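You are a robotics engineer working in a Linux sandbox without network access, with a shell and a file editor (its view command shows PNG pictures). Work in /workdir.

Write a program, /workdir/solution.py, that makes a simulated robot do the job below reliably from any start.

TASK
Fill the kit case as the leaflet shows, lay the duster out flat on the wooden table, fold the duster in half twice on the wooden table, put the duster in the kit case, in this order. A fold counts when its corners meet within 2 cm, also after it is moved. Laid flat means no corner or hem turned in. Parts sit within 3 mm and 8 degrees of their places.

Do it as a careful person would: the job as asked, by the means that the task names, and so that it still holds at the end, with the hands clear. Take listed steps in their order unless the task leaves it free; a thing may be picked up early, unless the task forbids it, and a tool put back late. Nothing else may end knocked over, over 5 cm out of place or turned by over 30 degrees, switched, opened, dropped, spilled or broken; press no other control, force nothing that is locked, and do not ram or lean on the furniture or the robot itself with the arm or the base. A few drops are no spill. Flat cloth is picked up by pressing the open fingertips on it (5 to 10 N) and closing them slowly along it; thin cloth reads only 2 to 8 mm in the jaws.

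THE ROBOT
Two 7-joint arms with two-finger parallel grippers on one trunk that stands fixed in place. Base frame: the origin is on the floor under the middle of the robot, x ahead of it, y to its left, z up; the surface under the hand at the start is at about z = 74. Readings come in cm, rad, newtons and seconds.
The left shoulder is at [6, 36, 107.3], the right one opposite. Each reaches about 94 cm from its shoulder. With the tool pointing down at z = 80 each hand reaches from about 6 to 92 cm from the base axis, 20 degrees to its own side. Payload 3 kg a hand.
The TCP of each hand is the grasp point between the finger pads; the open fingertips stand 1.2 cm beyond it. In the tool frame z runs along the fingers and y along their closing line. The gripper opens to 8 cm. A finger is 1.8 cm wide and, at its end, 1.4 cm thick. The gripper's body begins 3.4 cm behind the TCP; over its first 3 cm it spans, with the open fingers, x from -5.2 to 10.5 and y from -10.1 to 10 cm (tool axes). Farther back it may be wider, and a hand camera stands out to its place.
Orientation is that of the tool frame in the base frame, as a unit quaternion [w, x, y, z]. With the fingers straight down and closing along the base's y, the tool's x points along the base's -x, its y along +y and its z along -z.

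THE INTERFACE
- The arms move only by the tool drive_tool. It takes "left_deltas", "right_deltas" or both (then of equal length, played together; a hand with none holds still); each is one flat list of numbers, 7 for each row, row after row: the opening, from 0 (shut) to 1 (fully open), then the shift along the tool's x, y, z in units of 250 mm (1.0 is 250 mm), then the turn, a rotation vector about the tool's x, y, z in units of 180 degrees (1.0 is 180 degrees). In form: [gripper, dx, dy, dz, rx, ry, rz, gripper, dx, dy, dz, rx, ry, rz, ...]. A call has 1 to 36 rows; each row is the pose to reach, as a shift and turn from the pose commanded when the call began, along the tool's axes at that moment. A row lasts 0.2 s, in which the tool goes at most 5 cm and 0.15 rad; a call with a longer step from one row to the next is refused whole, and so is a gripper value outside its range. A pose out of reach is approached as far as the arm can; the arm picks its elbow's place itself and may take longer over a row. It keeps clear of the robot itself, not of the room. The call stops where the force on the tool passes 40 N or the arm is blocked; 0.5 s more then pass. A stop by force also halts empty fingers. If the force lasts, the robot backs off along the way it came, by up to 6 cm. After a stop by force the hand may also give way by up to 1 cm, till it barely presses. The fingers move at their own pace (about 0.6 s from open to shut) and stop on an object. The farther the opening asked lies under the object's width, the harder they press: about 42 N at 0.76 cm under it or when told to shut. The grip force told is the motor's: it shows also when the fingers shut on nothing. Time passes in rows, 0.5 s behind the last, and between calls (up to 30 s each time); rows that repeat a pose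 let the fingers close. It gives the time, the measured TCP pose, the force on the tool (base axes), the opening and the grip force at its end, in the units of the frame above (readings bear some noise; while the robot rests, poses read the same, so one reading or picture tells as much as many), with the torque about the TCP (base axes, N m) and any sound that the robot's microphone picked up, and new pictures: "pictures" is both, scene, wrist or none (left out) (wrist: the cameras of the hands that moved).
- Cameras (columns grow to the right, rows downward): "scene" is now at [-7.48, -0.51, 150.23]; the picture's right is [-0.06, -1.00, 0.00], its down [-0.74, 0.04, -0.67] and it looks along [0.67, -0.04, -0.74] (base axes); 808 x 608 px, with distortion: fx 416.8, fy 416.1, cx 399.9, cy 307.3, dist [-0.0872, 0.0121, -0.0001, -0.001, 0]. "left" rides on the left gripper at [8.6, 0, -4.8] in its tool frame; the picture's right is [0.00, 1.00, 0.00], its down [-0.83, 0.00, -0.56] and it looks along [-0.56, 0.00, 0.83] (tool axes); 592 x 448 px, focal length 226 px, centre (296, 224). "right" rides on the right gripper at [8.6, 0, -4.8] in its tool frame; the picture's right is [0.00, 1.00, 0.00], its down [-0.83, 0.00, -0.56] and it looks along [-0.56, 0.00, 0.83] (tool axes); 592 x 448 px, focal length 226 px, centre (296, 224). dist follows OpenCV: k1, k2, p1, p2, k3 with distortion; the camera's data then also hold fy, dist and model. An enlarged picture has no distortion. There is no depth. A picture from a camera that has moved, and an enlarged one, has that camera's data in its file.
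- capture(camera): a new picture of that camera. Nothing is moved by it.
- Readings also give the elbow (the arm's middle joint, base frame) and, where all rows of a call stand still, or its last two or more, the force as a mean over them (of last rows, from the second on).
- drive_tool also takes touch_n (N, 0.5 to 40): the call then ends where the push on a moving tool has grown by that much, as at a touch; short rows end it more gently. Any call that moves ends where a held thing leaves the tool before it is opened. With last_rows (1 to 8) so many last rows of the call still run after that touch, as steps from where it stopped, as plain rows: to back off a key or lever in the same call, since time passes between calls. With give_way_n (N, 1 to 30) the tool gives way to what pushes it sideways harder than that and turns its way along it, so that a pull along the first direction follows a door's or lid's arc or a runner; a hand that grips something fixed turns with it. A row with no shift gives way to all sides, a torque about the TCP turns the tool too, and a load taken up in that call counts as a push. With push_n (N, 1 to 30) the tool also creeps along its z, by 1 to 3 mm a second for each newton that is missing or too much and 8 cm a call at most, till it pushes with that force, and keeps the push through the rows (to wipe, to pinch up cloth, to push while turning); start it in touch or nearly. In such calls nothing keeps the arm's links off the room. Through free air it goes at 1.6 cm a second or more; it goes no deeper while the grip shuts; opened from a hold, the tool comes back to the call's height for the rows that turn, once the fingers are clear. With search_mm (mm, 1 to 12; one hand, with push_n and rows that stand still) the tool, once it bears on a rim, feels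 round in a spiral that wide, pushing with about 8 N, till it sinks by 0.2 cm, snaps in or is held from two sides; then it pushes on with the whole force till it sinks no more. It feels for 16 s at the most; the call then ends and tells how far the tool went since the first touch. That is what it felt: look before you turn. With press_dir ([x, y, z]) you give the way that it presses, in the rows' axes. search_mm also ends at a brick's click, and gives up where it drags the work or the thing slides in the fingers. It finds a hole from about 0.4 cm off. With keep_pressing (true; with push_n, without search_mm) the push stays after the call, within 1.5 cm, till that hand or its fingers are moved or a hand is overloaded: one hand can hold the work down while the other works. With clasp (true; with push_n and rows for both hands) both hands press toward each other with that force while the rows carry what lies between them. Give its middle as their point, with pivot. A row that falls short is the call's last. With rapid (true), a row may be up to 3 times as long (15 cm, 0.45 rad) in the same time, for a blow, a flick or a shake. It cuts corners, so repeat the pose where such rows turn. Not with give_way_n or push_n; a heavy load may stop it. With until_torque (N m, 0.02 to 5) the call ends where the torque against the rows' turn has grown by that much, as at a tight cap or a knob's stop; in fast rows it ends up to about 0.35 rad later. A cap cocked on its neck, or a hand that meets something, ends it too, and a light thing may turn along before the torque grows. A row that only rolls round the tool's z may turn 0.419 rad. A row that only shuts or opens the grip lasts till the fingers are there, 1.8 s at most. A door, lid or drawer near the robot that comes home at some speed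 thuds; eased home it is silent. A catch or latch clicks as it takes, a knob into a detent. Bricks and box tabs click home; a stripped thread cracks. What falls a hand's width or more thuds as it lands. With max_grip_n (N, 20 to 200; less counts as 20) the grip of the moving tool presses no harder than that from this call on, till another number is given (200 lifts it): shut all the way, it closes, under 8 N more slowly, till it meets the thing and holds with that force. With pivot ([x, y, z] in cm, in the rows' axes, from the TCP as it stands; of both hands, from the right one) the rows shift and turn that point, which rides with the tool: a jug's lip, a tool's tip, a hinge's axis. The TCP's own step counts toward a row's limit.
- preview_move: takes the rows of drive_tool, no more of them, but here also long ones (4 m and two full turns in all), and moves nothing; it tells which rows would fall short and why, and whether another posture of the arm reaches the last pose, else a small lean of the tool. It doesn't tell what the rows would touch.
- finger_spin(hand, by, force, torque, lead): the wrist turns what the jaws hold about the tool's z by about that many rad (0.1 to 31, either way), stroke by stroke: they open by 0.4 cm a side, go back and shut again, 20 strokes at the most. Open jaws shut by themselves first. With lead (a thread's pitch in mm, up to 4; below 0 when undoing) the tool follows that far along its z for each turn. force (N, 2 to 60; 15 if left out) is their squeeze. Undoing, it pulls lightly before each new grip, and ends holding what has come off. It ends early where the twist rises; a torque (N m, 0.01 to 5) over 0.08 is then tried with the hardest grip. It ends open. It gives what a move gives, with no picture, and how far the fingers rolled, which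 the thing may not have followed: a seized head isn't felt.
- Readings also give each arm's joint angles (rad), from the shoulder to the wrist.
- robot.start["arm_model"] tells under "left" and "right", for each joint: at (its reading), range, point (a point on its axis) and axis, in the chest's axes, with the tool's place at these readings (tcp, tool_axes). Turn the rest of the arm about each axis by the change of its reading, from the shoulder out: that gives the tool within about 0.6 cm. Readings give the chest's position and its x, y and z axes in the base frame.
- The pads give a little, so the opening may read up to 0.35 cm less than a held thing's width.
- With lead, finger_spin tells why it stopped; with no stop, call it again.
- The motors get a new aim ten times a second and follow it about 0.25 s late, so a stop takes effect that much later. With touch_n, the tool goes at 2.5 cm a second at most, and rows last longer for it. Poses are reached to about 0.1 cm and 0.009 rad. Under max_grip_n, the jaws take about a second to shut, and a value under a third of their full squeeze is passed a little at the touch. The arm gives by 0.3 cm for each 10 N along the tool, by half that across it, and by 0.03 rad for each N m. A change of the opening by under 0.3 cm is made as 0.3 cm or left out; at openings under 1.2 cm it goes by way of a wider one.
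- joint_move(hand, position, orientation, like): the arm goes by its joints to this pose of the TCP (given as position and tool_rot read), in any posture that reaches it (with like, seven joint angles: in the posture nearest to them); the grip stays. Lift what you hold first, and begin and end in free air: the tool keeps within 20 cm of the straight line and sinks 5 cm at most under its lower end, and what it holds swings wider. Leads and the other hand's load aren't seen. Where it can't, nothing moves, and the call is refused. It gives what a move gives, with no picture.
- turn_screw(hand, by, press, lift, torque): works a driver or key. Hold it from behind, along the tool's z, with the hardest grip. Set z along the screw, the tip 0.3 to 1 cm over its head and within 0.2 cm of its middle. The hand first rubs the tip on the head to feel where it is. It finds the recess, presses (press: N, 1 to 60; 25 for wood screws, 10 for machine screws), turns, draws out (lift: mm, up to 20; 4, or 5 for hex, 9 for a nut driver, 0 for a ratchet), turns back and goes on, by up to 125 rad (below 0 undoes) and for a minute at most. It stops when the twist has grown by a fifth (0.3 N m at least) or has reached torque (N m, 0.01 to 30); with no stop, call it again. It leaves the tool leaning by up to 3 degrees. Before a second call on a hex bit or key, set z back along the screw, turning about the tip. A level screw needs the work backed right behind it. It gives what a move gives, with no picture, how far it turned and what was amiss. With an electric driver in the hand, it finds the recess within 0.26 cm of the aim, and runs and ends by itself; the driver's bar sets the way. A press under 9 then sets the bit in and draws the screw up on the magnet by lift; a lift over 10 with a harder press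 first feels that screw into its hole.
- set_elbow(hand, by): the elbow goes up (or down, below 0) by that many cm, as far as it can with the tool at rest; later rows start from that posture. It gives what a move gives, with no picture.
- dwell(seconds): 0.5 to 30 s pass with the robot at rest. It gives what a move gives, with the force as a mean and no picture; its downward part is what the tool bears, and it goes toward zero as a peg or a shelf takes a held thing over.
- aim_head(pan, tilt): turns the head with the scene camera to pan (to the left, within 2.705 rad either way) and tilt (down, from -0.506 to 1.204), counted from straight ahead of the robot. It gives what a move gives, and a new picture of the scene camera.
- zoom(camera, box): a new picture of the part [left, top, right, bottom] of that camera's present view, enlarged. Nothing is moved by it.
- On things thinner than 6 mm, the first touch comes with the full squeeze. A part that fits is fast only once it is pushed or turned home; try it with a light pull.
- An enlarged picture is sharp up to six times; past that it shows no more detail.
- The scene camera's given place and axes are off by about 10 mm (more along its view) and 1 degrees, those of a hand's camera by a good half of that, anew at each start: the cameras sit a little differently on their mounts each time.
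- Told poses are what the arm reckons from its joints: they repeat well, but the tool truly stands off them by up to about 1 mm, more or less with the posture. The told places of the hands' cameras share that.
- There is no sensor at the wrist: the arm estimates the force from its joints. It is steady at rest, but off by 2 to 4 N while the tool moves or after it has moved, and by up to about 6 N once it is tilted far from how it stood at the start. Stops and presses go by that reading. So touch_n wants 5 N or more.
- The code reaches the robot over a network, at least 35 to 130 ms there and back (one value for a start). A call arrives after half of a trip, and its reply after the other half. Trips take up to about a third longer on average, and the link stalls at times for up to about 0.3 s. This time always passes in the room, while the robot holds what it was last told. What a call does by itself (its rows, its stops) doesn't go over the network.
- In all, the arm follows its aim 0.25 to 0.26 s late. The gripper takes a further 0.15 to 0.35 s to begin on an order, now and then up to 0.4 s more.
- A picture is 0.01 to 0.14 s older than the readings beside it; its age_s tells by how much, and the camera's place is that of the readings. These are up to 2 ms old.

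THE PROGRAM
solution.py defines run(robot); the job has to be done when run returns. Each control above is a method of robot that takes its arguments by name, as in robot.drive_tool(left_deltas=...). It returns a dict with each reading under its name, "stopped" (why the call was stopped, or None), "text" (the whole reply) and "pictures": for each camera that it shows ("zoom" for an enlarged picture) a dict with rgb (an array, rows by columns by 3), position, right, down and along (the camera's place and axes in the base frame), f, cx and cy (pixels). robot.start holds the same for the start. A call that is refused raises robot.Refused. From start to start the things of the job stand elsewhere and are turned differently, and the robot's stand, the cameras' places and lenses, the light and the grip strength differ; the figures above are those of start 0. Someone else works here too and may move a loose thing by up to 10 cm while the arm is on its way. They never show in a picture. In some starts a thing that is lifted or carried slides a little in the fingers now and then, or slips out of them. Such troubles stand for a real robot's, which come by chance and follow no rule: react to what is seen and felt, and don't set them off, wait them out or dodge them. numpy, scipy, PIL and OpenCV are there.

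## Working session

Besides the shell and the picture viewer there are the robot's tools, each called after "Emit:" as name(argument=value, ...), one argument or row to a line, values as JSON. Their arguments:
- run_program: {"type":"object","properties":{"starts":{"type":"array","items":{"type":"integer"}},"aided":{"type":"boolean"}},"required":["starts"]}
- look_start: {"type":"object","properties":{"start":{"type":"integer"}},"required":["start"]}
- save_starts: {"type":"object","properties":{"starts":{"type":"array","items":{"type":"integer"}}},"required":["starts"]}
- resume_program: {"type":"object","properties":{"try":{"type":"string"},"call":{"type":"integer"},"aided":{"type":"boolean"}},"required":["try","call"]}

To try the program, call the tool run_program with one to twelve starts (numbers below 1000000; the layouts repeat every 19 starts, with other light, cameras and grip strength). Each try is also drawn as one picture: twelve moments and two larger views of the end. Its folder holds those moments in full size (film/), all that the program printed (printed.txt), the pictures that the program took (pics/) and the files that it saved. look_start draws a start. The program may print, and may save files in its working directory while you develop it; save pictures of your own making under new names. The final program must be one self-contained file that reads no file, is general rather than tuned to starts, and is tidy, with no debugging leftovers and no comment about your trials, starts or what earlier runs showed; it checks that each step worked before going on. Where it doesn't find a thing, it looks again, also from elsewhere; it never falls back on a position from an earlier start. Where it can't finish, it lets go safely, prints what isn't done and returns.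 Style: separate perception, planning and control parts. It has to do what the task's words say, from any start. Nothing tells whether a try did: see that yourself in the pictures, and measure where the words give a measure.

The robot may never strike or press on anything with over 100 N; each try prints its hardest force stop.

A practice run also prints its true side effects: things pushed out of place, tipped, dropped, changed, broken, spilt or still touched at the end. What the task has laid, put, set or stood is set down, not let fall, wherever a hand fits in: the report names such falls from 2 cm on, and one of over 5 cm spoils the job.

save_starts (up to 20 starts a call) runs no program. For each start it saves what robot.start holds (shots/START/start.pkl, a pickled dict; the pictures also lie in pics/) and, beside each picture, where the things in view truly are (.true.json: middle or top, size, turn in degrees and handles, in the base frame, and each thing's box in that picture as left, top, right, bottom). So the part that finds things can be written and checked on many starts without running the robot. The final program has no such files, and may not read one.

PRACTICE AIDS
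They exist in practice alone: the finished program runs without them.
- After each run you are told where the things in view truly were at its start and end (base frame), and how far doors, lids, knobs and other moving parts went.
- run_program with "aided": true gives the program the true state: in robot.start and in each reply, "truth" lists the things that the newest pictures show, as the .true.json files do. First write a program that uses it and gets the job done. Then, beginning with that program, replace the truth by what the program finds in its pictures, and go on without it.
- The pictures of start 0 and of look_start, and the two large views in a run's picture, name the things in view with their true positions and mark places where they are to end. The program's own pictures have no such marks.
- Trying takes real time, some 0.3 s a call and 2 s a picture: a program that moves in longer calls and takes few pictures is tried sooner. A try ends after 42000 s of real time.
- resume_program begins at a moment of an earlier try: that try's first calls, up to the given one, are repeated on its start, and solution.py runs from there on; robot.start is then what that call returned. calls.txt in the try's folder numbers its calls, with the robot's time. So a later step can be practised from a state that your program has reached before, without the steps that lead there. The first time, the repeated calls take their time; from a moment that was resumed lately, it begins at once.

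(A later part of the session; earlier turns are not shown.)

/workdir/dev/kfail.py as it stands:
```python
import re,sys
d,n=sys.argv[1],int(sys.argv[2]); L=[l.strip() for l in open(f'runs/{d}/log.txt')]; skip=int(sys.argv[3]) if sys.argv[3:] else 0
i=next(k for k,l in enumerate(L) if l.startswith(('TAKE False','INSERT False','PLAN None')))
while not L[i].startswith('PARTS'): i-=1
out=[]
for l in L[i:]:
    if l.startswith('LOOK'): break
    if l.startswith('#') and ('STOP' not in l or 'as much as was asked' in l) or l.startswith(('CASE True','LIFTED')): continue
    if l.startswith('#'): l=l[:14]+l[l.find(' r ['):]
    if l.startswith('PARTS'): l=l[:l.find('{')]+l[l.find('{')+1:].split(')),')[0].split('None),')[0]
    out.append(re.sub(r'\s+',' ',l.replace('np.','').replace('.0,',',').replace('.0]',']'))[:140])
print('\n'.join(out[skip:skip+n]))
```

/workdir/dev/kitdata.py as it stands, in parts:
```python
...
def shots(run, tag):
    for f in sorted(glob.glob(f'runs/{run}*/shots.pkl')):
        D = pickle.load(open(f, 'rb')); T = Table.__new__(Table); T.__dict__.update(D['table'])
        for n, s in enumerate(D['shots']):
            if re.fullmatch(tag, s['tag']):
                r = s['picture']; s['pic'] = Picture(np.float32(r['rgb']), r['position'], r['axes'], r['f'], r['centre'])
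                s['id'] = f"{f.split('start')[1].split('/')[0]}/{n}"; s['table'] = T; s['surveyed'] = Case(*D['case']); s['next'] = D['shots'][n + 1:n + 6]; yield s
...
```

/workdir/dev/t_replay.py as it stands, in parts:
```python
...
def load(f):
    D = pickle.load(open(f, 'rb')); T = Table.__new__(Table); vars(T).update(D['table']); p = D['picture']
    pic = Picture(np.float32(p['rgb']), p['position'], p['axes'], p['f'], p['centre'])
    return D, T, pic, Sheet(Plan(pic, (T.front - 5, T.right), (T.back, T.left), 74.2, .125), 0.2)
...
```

```bash
cd /workdir; python3 dev/kfail.py 081_start210 44 50 | grep -v "^CLOSE\|^DOWN\|^HELD\|HOPFAIL"; echo; python3 dev/kfail.py 081_start211 90 | grep -v "^CLOSE\|^DOWN\|^HELD\|HOPFAIL" | cut -c1-110; for s in 216 217 220; do echo $s;  python3 dev/kfail.py 081_start$s 12 | grep -v "^DOWN\|^HELD\|HOPFAIL"| cut -c1-110; done
cat > /tmp/t.py <<'E'
import pickle,numpy as np,cv2
D=pickle.load(open('runs/081_start212/shots.pkl','rb')); S=[s for s in D['shots'] if s['tag']=='over'][-5:]
cv2.imwrite('v/a.png',np.hstack([np.uint8(np.clip(s['picture']['rgb'],0,255))[:300] for s in (S[0],S[1])])[...,::-1])
E
python3 /tmp/t.py
```

```text
PARTS 5 views t 674.2 call 380 'brush': ([51.6, -20.4], 90, ([0.12, -0.01, 0.05], 90, 0
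PLAN ('brush', [57.2, -17.2, 75.6], [209, -20, 0], [120, 70, -0], False_)
TAKE True brush 1.66 1.9
PARTS 5 views t 742.9 call 414 'brush': ([55.2, -24.1], 0, ([0.06, 0.08, 0], 0, 0
PLAN ('brush', [55.2, -24.1, 79.2], [60, 0, 0], [90, 0, 0], True_)
TAKE True brush 1.74 1.9
INSERT True brush [ 66.3 -48.43] ([66.3, -48.5, 79.2], -75, 0)
PARTS 2 views t 793.4 call 442 'cartridge': ([43.9, -52.7], 0, ([-0.03, -2.13, 1.2], 66, 89.9))}
PLAN ('cartridge', [43.9, -52.7, 80.1], [442, -8, 0], [90, -8, -0], True_)
TAKE False cartridge 7.64 5.8
PARTS 5 views t 836.8 call 467 'cartridge': ([46.8, -51.4], 90, ([-0.33, -0.45, -1.25], 66, 1.7))}
NUDGE [ 43.86 -50.45 77.46] [ 90. -12. 0.] [-0.22 -1.99 0. ]
PARTS 5 views t 893.4 call 492 'cartridge': ([47.3, -52], 90, ([0.16, 0.02, 0.05], 90, -0.9))}
NUDGE [ 43.8 -52.26 77.49] [ 0. 15. 0.] [-0.36 3.98 0. ]
PARTS 5 views t 937.8 call 514 'cartridge': ([47.1, -48.1], 90, ([0.21, 0.05, 0.05], 90, -0.3))}
PLAN ('cartridge', [42.9, -48.4, 76], [5, -20, 0], [92, 70, 0], False_)
TAKE True cartridge 5.73 5.8
#528 t=961.2 r r [ 46.65 -16.29 85. ] a=[92 70 0] F=[ 0 -2 4] w=2.06 e=3 STOP in row 1 (right hand): the held thing left the tool; the comma
PARTS 5 views t 998.3 call 547 'cartridge': ([41.2, -13.9], 0, ([0.24, -2.39, 2.5], 90, 13.3))}
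PLAN ('cartridge', [41.2, -13.9, 79.7], [109, -15, 0], [92, -15, 0], True_)
TAKE False cartridge 7.6 5.8
PARTS 5 views t 1042.4 call 573 'cartridge': ([41.3, -13.8], 0, ([0.25, -2.27, 2.5], 90, 14.0))}
PLAN ('cartridge', [41.3, -13.8, 79.7], [110, 10, 0], [-88, 10, -0], True_)
TAKE False cartridge 7.6 5.8
PARTS 5 views t 1087.8 call 599 'cartridge': ([41.3, -14.3], 90, ([-0, 0.45, 0.05], 90, -0.2))}
PLAN ('cartridge', [40.8, -9, 75.6], [96, 20, 0], [30, 20, -0], False)
TAKE True cartridge 5.73 5.8
PARTS 5 views t 1139.6 call 632 'cartridge': ([51.1, -20.4], 90, ([0.08, -0.07, 0.05], 90, -1.2))}

PARTS 1 views t 43.8 call 38 'bottle': ([45, -57], 0, ([0, 0.01, 0], 0, 0
PLAN ('bottle', [45, -57, 79.8], [285, 0, 0], [-15, 0, 0], True_)
#46 t=57.6 r6 r [ 44.94 -56.98 89.08] a=[-75 0 0] F=[ 0 -1 -1] w=1.22 e=0 STOP in row 6 (right hand): the held
TAKE False bottle 1.22 3.1
PARTS 5 views t 88.6 call 63 'bottle': ([47.3, -56.4], 90, ([0.27, 0, -0.05], 90, 0
PLAN ('bottle', [51.5, -55.4, 75.6], [14, 0, 0], [30, 0, 0], False)
TAKE True bottle 2.99 3.1
#74 t=109.4 r1 r [ 50.49 -21.62 94.03] a=[26 0 0] F=[-1 -1 -1] w=0.16 e=0 STOP in row 11 (right hand): the hel
PARTS 5 views t 139.3 call 91 'bottle': ([58.4, -21.7], 90, ([0.27, 0.06, -0.05], 90, 0
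PLAN ('bottle', [62.5, -20.3, 75.6], [19, 20, 0], [30, 20, 0], False)
TAKE True bottle 3.02 3.1
PARTS 5 views t 196.7 call 123 'bottle': ([46.4, -15.2], 90, ([0.29, 0.2, -0.05], 90, 0
PLAN ('bottle', [52.8, -11.5, 75.7], [30, 44, 0], [60, -46, 0], False_)
TAKE True bottle 2.96 3.1
PARTS 5 views t 260.2 call 156 'bottle': ([43.4, -10.8], 0, ([0.18, 0.24, 0], 0, 0
PLAN ('bottle', [43.4, -10.8, 79.8], [135, -8, 0], [105, -8, -0], True_)
TAKE True bottle 3.1 3.1
INSERT True bottle [ 61.26 -30.79] ([61.2, -30.7, 79.7], 165, 0)
PARTS 1 views t 308.9 call 181 'tube': ([70.5, -61.1], 0, ([0.08, -0.2, 0], 0, 0
PLAN ('tube', [70.5, -61.1, 80], [270, -22, 0], [90, -22, 0], True_)
TAKE True tube 2.35 2.4
INSERT True tube [ 61.25 -34.78] ([61.2, -34.8, 79.7], 113, 0)
PARTS 1 views t 348.7 call 206 'tin': ([76.8, -52], 0, ([0.03, -0.1, 0], 0, 0
PLAN ('tin', [76.8, -52, 79], [30, -8, 0], [90, -8, 0], True_)
#214 t=362.1 r r [ 76.71 -52. 85.13] a=[30 -8 0] F=[ 0 -1 -1] w=2.07 e=-4 STOP in row 4 (right hand): the held
TAKE False tin 2.07 3.7
PARTS 5 views t 389.0 call 231 'tin': ([76.6, -51.7], 0, ([-0, -0.07, 0], 0, 0
PLAN ('tin', [76.6, -51.7, 79], [30, -8, 0], [90, -8, 0], True_)
TAKE True tin 3.8 3.7
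INSERT True tin [ 61.29 -39.24] ([61.3, -39.2, 78.2], -56, 0)
PARTS 1 views t 431.5 call 256 'brush': ([58.2, -61.3], 0, ([0.06, 0.06, 0], 0, 0
PLAN ('brush', [58.2, -61.3, 79.2], [285, -8, 0], [75, -8, 0], True_)
#264 t=442.4 r r [ 58.17 -60.05 87.96] a=[-75 -8 0] F=[-1 -1 -2] w=0.36 e=-2 STOP in row 8 (right hand): the h
TAKE False brush 0.36 1.9
PARTS 5 views t 463.9 call 281 'brush': ([57, -62], 90, ([0.03, 0.17, -0.05], 90, 0
PLAN ('cartridge', [45.7, -63.9, 78.6], [275, -30, 0], [72, -30, -0], False_)
TAKE True cartridge 6.04 6.04
PARTS 5 views t 538.0 call 316 'brush': ([57, -62.1], 90, ([0.02, 0.1, -0.05], 90, 0
NUDGE [ 56.15 -65.13 77.39] [270. -30. 0.] [ 2.75 1.99 -0. ]
PARTS 5 views t 573.9 call 338 'brush': ([58.5, -60.4], 90, ([-0.01, 0.05, 0.05], 90, 0
NUDGE [ 58.51 -63.8 77.35] [285. -22. 0.] [-2.17 1.58 -0. ]
PARTS 5 views t 613.5 call 360 'brush': ([57.4, -59.4], 90, ([-0.13, -0.09, 0.05], 90, 0
NUDGE [ 56.89 -63.03 77.26] [270. -12. 0.] [ 0.64 3.95 -0. ]
PARTS 5 views t 650.4 call 382 'brush': ([57.7, -57.9], 90, ([-0.07, -0.03, 0.05], 90, 0
NUDGE [ 57.16 -61.47 77.26] [270. -12. 0.] [ 0.66 3.95 -0. ]
PARTS 5 views t 686.5 call 404 'brush': ([58, -56.1], 90, ([-0.01, -0.03, -0.05], 90, 0
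PLAN ('brush', [55.1, -60.9, 76.2], [-99, 0, 12], [30, 0, 12], False)
TAKE True brush 1.76 1.9
PARTS 5 views t 739.9 call 437 'brush': ([47, -14.8], 90, ([0.25, 0.11, -0.05], 90, 0
PLAN ('brush', [52.5, -11.4, 75.6], [212, -20, 0], [60, 70, -0], False_)
TAKE True brush 1.65 1.9
#450 t=770.7 r r [ 50.47 -12.51 87.52] a=[60 70 1] F=[0 1 1] w=0.93 e=4 STOP in row 34 (right hand): the held 
PARTS 5 views t 801.0 call 468 'brush': ([54.6, -16.1], 90, ([0.19, -0.04, -0.05], 90, 0
PLAN ('brush', [58.7, -19.3, 75.6], [141, -20, 0], [60, 70, 0], False_)
TAKE True brush 1.79 1.9
PARTS 5 views t 867.6 call 506 'brush': ([50.4, -12.8], 0, ([0.27, 0.17, 0], 0, 0
216
PARTS 1 views t 210.5 call 138 'cartridge': ([68.3, -58.9], 0, ([-0.13, -0.03, 0], 0, 1.3))}
PLAN ('cartridge', [68.3, -58.9, 79.7], [283, -22, 0], [72, -22, 0], True_)
CLOSE cartridge 0.9 moved [ 0.18 -0.11 0. ] err ([0.05, -0.14, 0], 0, 0.1)
TAKE True cartridge 6.05 6.04
#149 t=224.0 r r [ 63.38 -38.38 94.01] a=[-63 -22 0] F=[-1 0 0] w=5.23 e=1 STOP in row 10 (right hand): the he
INSERT False cartridge [ 76.1 -42.49] ([60.9, -30.1, 75.8], 84, 96)
PARTS 5 views t 244.7 call 166 'cartridge': ([57.1, -30.4], 90, ([-0.09, -0.39, 0.05], 90, -0.1))}
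PLAN ('cartridge', [62.5, -31.1, 75.8], [-7, 0, 0], [30, 0, 0], False)
CLOSE cartridge 0.95 moved [0.31 0.32 0. ] err ([0.21, -0.09, 0.05], 90, -0.4)
TAKE True cartridge 5.76 5.8
217
PARTS 5 views t 271.9 call 175 'cartridge': ([43.4, -1.2], 0, ([0.15, 0.19, 0], 0, 0.2))}
PLAN ('cartridge', [43.4, -1.2, 79.7], [90, 0, 0], [90, 0, 0], True_)
CLOSE cartridge 0.95 moved [-0.05 -0.15 0. ] err ([0.1, 0.04, 0], 0, 0.6)
#183 t=288.7 r r [43.41 -1.35 88.57] a=[91 0 0] F=[ 1 0 -2] w=4.46 e=-2 STOP in row 6 (right hand): the held t
TAKE False cartridge 4.46 5.8
PARTS 5 views t 316.5 call 200 'cartridge': ([44, -1.1], 0, ([0.19, 0.16, 0], 0, 2.5))}
PLAN ('cartridge', [44, -1.1, 79.7], [96, 0, 0], [90, 0, 0], True_)
CLOSE cartridge 0.92 moved [-0.06 -0.1 0. ] err ([0.13, 0.07, 0], 0, 0.1)
TAKE True cartridge 5.8 5.8
PUSH 12 {} [ 61.47 -37.54 77.51] [-3.1 -1.2 10.1]
220
PARTS 1 views t 200.5 call 140 'cartridge': ([79.3, -50.5], 0, ([-0.16, -0, 0], 0, -0.2))}
PLAN ('cartridge', [79.3, -50.5, 79.7], [413, 0, 0], [90, 0, 0], True_)
CLOSE cartridge 0.97 moved [0.07 0.2 0. ] err ([-0.08, 0.2, 0], 0, -1.4)
#148 t=214.3 r r [ 79.43 -50.28 88.12] a=[52 0 0] F=[1 1 0] w=4.05 e=-4 STOP in row 6 (right hand): the held t
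TAKE False cartridge 4.05 5.8
PARTS 5 views t 234.5 call 165 'cartridge': ([78.8, -54.9], 90, ([-0.22, 0.12, 0.05], 90, -1.4))}
PLAN ('cartridge', [80, -58, 75.7], [112, 32, 0], [180, 32, 0], False)
CLOSE cartridge 0.83 moved [ 0.1 -0.14 0. ] err ([-0.06, 0.01, 0.05], 90, -0.3)
TAKE True cartridge 5.75 5.8
PARTS 5 views t 285.4 call 198 'cartridge': ([44.8, -11], 90, ([0.13, 0.04, 0.05], 90, -1.4))}
```

View /workdir/v/a.png

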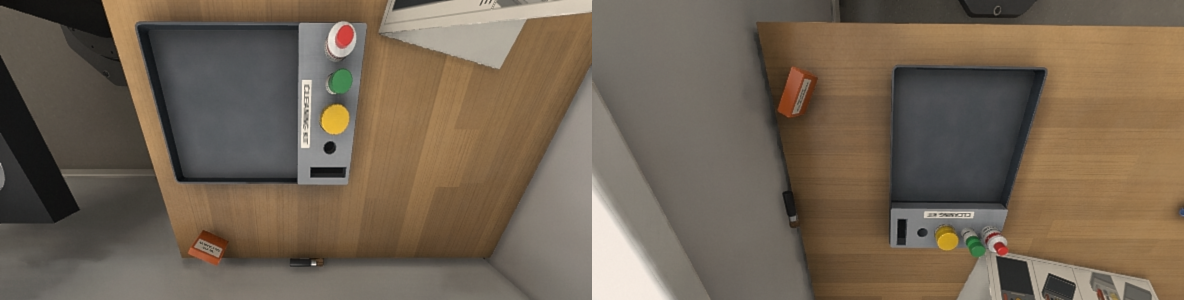

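```bash
cd /workdir; cat dev/strip.py; grep -n "def show_sheet" -A22 dev/spy.py; python3 dev/seq.py 081 -v | grep "^215\|^224\|^226\|^217\|^214"; python3 dev/strip.py 081 200 8 215:2-9 215:12-19 215:20-27 217:2-9
```

```text
import glob,sys,cv2,numpy as np
# strip.py RUN size cols start:first-last ...
run,S,cols=sys.argv[1],int(sys.argv[2]),int(sys.argv[3]); ims=[]
for a in sys.argv[4:]:
    st,r=a.split(':'); lo,hi=map(int,r.split('-'))
    for k in range(lo,hi+1):
        f=glob.glob(f'runs/{run}_start{st}/top_{k:02d}_*')
        if f: im=cv2.resize(cv2.imread(f[0]),(S,S),interpolation=cv2.INTER_AREA); cv2.putText(im,f"{st}/{f[0].split('top_')[1][:-4]}",(3,S-5),0,.45,(255,255,255),1); ims.append(im)
    while len(ims)%cols: ims.append(ims[0]*0)
cv2.imwrite('v/a.png',np.vstack([np.hstack(ims[k:k+cols]) for k in range(0,len(ims),cols)]))
36:def show_sheet(work, sheet, plan, tag):
37-    t = TRUTH.get('duster'); COUNT[0] += 1
38-    im = np.clip(plan.rgb[..., ::-1], 0, 255).astype(np.uint8)[::-1, ::-1].copy()
39-    def px(p): return (int(im.shape[1] - 1 - (p[1] - plan.low[1]) / plan.cell), int(im.shape[0] - 1 - (p[0] - plan.low[0]) / plan.cell))
40-    if sheet.found:
41-        for tip in sheet.tips: cv2.circle(im, px(tip.place), 4, (0, 255, 0) if tip.crisp else (0, 255, 255), -1)
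42-    if t:
43-        for k, p in enumerate(t['own_corners']):
44-            cv2.circle(im, px(p), 4, (0, 0, 255), 1); cv2.putText(im, str(k), px(p), 0, .5, (0, 0, 255), 1)
45-    c = px((work.table.front + 21, sheet.middle[1] if sheet.found else work.planner.lane)); R = int(26 / plan.cell)
46-    work.shown = (im, px, c, R, f'top_{COUNT[0]:02d}_{tag}.jpg'); mark(work)
47-    log('LOOK', COUNT[0], tag, 't', work.arms.readings['time'], 'call', work.arms.robot.n, 'area', round(sheet.area), 'short', sheet.found and round(sheet.shortfall(), 1), t and (t['own_corners'], t['lies_open'], t['top_z']))
48-def mark(work, *poses):
49-    im, px, c, R, name = work.shown
50-    for p in poses: cv2.line(im, px(p.place([0, -2, 0])), px(p.place([0, 2, 0])), (0, 255, 0), 2)
51-    cv2.imwrite(name, cv2.getRectSubPix(im, (2 * R, 2 * R), (float(c[0]), float(c[1]))))
52-def keep(name, thing):
53-    pickle.dump(thing, open(name + '.pkl', 'wb'))
54-def raw(p): return dict(rgb=np.clip(p.rgb, 0, 255).astype(np.uint8), position=p.position, axes=p.axes, f=p.f, centre=p.centre)
214: iiiii 199@310 D541 [9]t732 [31]a993 s1084/1.5 s1098/1.7 [-92*]a1056/2.4 [-88*]NP a919 [97*]a975 s1061/1.9 s1057/2.0 [82]a985 s1058/2.0 s1061/2.1 [98*]a1079/0.6 F552{1.8} F550{1.8} sc0.24 G289{2.2} G285{2.3} sc0.37 G286{2.3} sc0.37 280@1070 D397 [12]t453 [6]t384 D345 [-21]t390 [-42]t659 [37]a983 [-84*]a952 [80]a934 [101*]a643
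215: iiiii 235@272 D350 [-18]t498 [31]a803 [-4]a806 [-5]a779 f729 [-4]a707 D487 [17]t320 [-34]a384 [50]t428 D392 [-19]t568 [64]a935 s1013 s1043 f872 [62]a848 [5]a758 [8]a700 D488 [17]t390 [-7]a791 [-2]a870 [-1]a822 [2]a796 [-2]a773 D352 [-6]t383 D371 [-6]t688 [-21]
217: iiii TAKEFAIL i 244@370 D350 [-14]t419 [37~2]a799 [-19]t599 [20~2]a847 [5]a782 f751 [-3~2]a783 [-4~2]a707 D380 [-17]t476 [-20~2]a873 s948 s977 f934 [-96*~2]a835 [7]t1002 s1045 s1051 f1017 [88*~2]a958 s993 s993 f992 [92*~2]a1049 s1081/0.9 s1089/0.8 F549{1.6} 549@1450 D256 [-14]CF t262
224: iiiii 239@256 D464 [-11]t623 [65*]a353 [11]a581 [22]t783 [6]a769 [-3]a785 [-12]t793 D421 [15]t464 [42]a839 [-1]a992 s1041 s1100/1.4 [-89*~2]a1048 s1052 [-91*~2]NP a740 [2]t947 s1027 s1048 [-2]a965 s1007 s1019 f978 [85*]a995 s1023 s1029 D319 [-17]t430 [41]a495 f460 f459 [-29]t513 [44]a493
226: iiiii 222@255 D383 [-7]t421 [21]a846 [3]t992 s1052 s1061/1.5 [-3]a1003 s1023 s1042 [80]a981 s1008 s1017 [87*]a1064/1.1 s1111/1.1 s1117/1.1 [-87]a1075/1.0 s1115/0.3 F549{1.7} 550@915 D356 [-8]t478 [2]t447 [-1]t480 [-2]t466 D424 [1]t568 D387 [9]t539 [-32]a531 [51*]CF a214 D443 [-4]t535 [-32]a607 [45]
```

View /workdir/v/a.png

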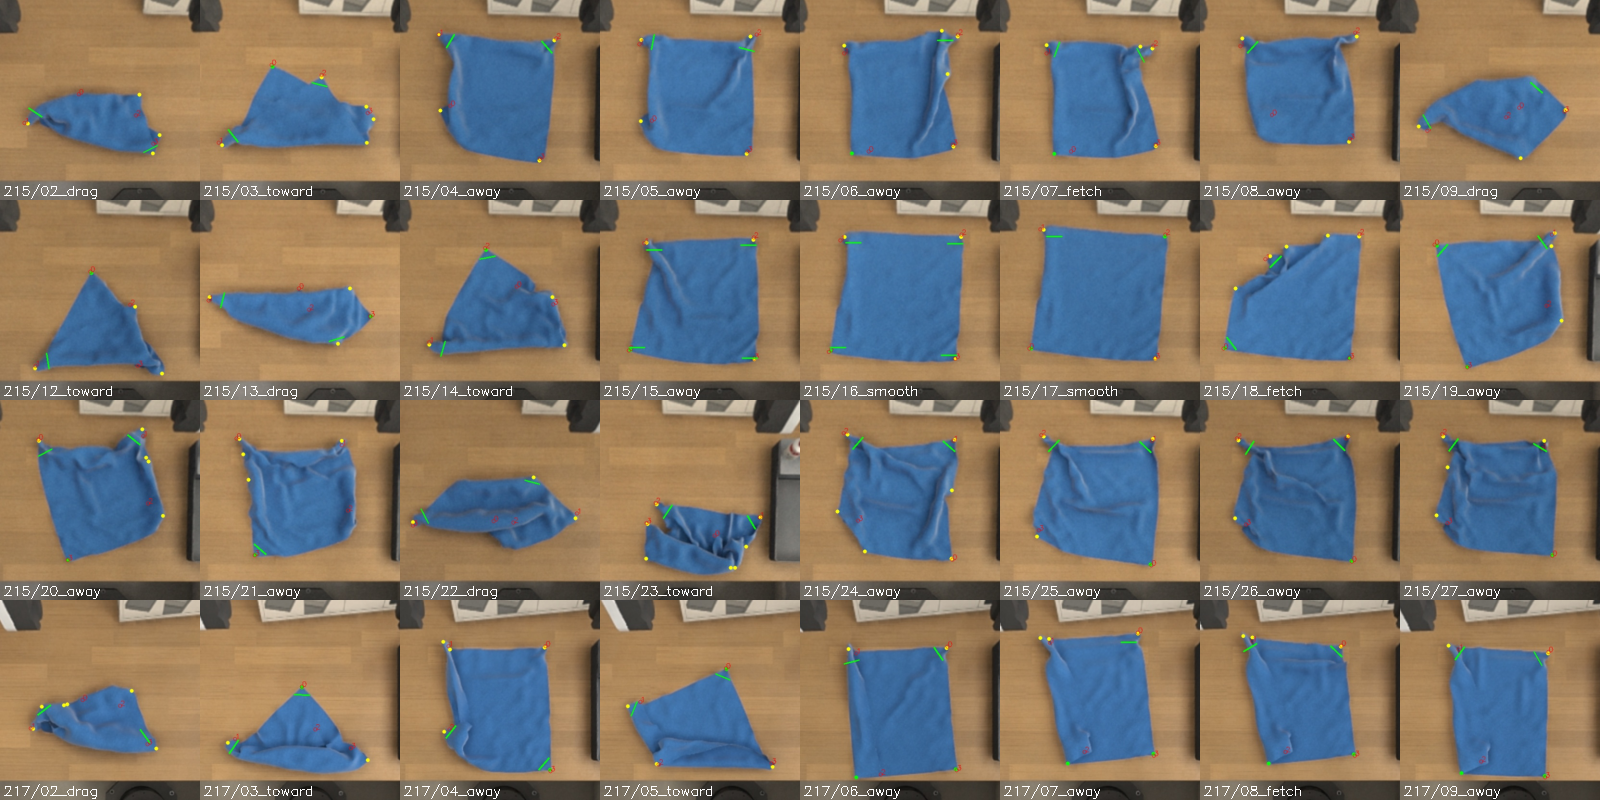

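```bash
cd /workdir; for r in $(ls runs | cut -c1-3 | uniq | tail -24); do echo -n "$r:$(cat runs/${r}_*/log.txt 2>/dev/null | grep -c '^LAY') "; done
```

```text
058:0 059:0 060:0 061:0 062:0 063:0 064:0 065:0 066:0 067:0 068:146 069:0 070:0 071:0 072:0 073:0 074:0 075:0 076:0 077:109 078:0 079:0 080:0 081:150 
```

```bash
cd /workdir; python3 dev/strip.py 081 200 8 224:4-11 224:14-21 226:6-13 226:19-26 214:3-10
```

```text
(no output)
```

View /workdir/v/a.png

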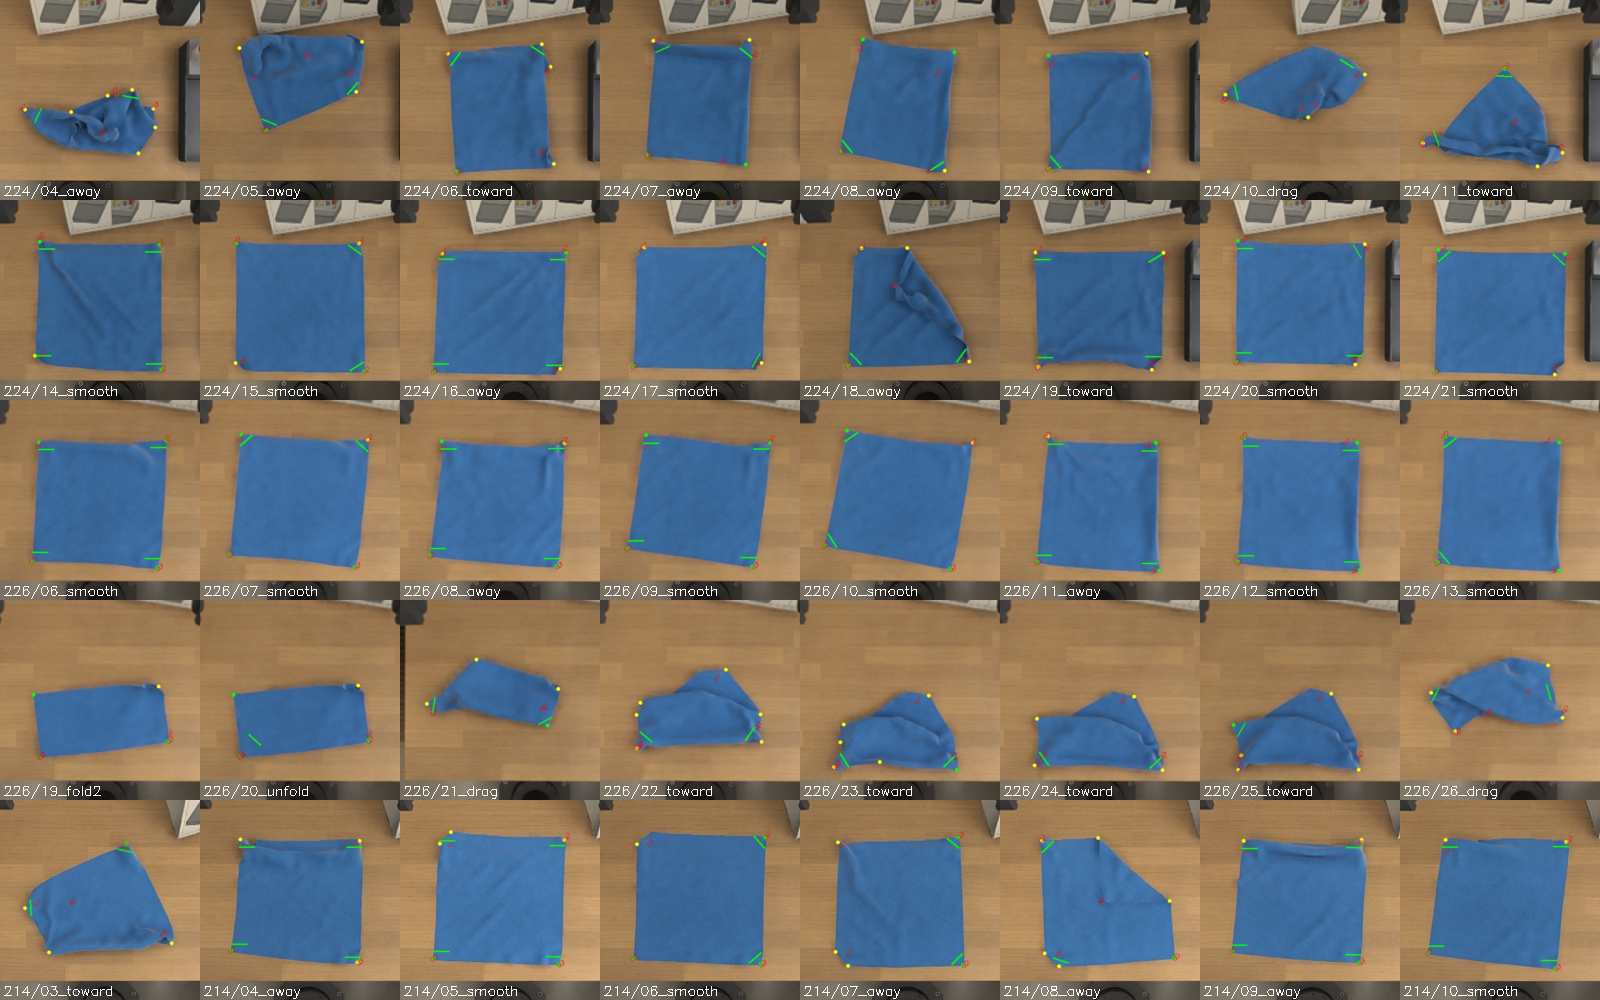

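```bash
cd /workdir; grep -n "^LAY" -A16 runs/081_start215/log.txt | sed -n 18,36p | cut -c1-230
```

```text
171-   #204 t=342.9 r12  l [51.58 27.15 83.99] a=[-51  12   0] F=[-1  0  0] w=7.49 e=7 | r [65.01  4.72 83.97] a=[-15   0   0] F=[-1  0  0] w=7.49 e=-4 
172-   #205 t=344.1 r2  l [51.64 27.17 78.56] a=[-51  12   0] F=[0 0 0] w=7.49 e=8 | r [64.98  4.57 78.41] a=[-14   0   0] F=[ 0  0 -1] w=7.49 e=-4 
173-   #206 t=345.1 r2  l [51.59 27.19 76.12] a=[-51  12   0] F=[0 2 1] w=7.49 e=9 | r [64.89  4.71 75.89] a=[-15   0   0] F=[ 0  1 -1] w=7.49 e=-4 
174-   #207 t=350.2 r11 {'push_n': 7.0, 'press_dir': [0.0027700720138663293, 0.0056882548146012955, 0.9999799850288014], 'max_grip_n': 30} r [65.08  4.89 75.4 ] a=[-15   0   0] F=[1 0 7] w=0.29 e=-4 
175-   #208 t=352.6 r10 {'touch_n': 5} l [51.62 27.21 75.4 ] a=[-50  12   0] F=[-1  2  1] w=7.49 e=9 STOP in row 9 (left hand): the force on the tool changed by as much as was asked; the commanded pose now li
176-   #209 t=359.5 r4 {'max_grip_n': 200} l [51.63 27.2  75.4 ] a=[-50  12   0] F=[-1  2  1] w=0.32 e=9 
177-   #210 t=361.1 r1 {'max_grip_n': 200} l [51.61 27.2  75.97] a=[-50  12   0] F=[-1  1  1] w=0.32 e=9 | r [65.08  4.97 76.08] a=[-15   0   0] F=[ 0 -2 -1] w=0.29 e=-4 
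178-PINCH away 0.0 {'left': 0.32, 'right': 0.29} [(7.5, 0.0, [-51, 12, 0], 28, 0.613), (7.5, 7.0, [345, 0, 0], 43, 0.777)]
179-   #211 t=364.9 r16  l [ 53.04  20.43 110.57] a=[-81  12   0] F=[-1  0  2] w=0.32 e=-3 | r [ 52.99  -5.81 110.51] a=[-46   0   0] F=[ 1 -1  0] w=0.29 e=0 
180-   #212 t=366.6 r21 {'touch_n': 6} l [ 52.97  21.6  110.48] a=[-82  12   0] F=[-1 -3  1] w=0.32 e=-4 | r [ 52.93  -6.93 110.52] a=[-46   0   0] F=[0 3 1] w=0.29 e=0 STOP in row 6 (left hand): the force on the tool changed by a
181-   #213 t=374.5 r36  l [68.81 21.38 82.48] a=[-135    0    0] F=[-1  0  2] w=0.32 e=6 | r [68.87 -6.54 82.45] a=[-45   0   0] F=[1 0 1] w=0.29 e=-3 
182-   #214 t=376.3 r5  l [75.59 21.2  75.56] a=[-135    0    0] F=[-1  1  1] w=0.32 e=5 | r [75.58 -6.45 75.55] a=[-45   0   0] F=[ 0 -1  2] w=0.29 e=-2 
183-   #215 t=377.9 r1  l [75.6  21.21 75.58] a=[-135    0    0] F=[-1  2  1] w=7.06 e=5 | r [75.58 -6.46 75.56] a=[-45   0   0] F=[ 0 -1  2] w=6.95 e=-2 
184-   #216 t=379.2 r3  l [75.54 21.17 81.93] a=[-135    0    0] F=[-1  1  0] w=7.06 e=5 | r [75.55 -6.5  81.96] a=[-45   0   0] F=[-1 -1  0] w=6.95 e=-2 
185-   #217 t=380.2 r2  l [75.59 21.2  88.07] a=[-135    0    0] F=[-1  1  0] w=7.06 e=5 | r [75.56 -6.51 88.03] a=[-45   0   0] F=[ 1 -1 -2] w=6.95 e=-2 
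186-   #219 t=385.1 r20  l [ 55.04   7.35 116.09] a=[ 0 20  0] F=[0 2 2] w=7.99 e=1 | r [ 43.85 -34.65 109.87] a=[0 0 0] F=[ 0 -1  1] w=7.96 e=2 
--
189:LAY away turn -4 takes 1 slack 0 peel False {'left': [-135.0, -0.0, -0.0], 'right': [135.0, -0.0, 0.0]}
190-   #223 t=391.2 r19  l [76.21 19.5  83.95] a=[-120    0    0] F=[0 2 2] w=7.49 e=5 | r [74.77 -5.5  84.03] a=[132   0   0] F=[ 1 -2 -2] w=7.56 e=-4 
```

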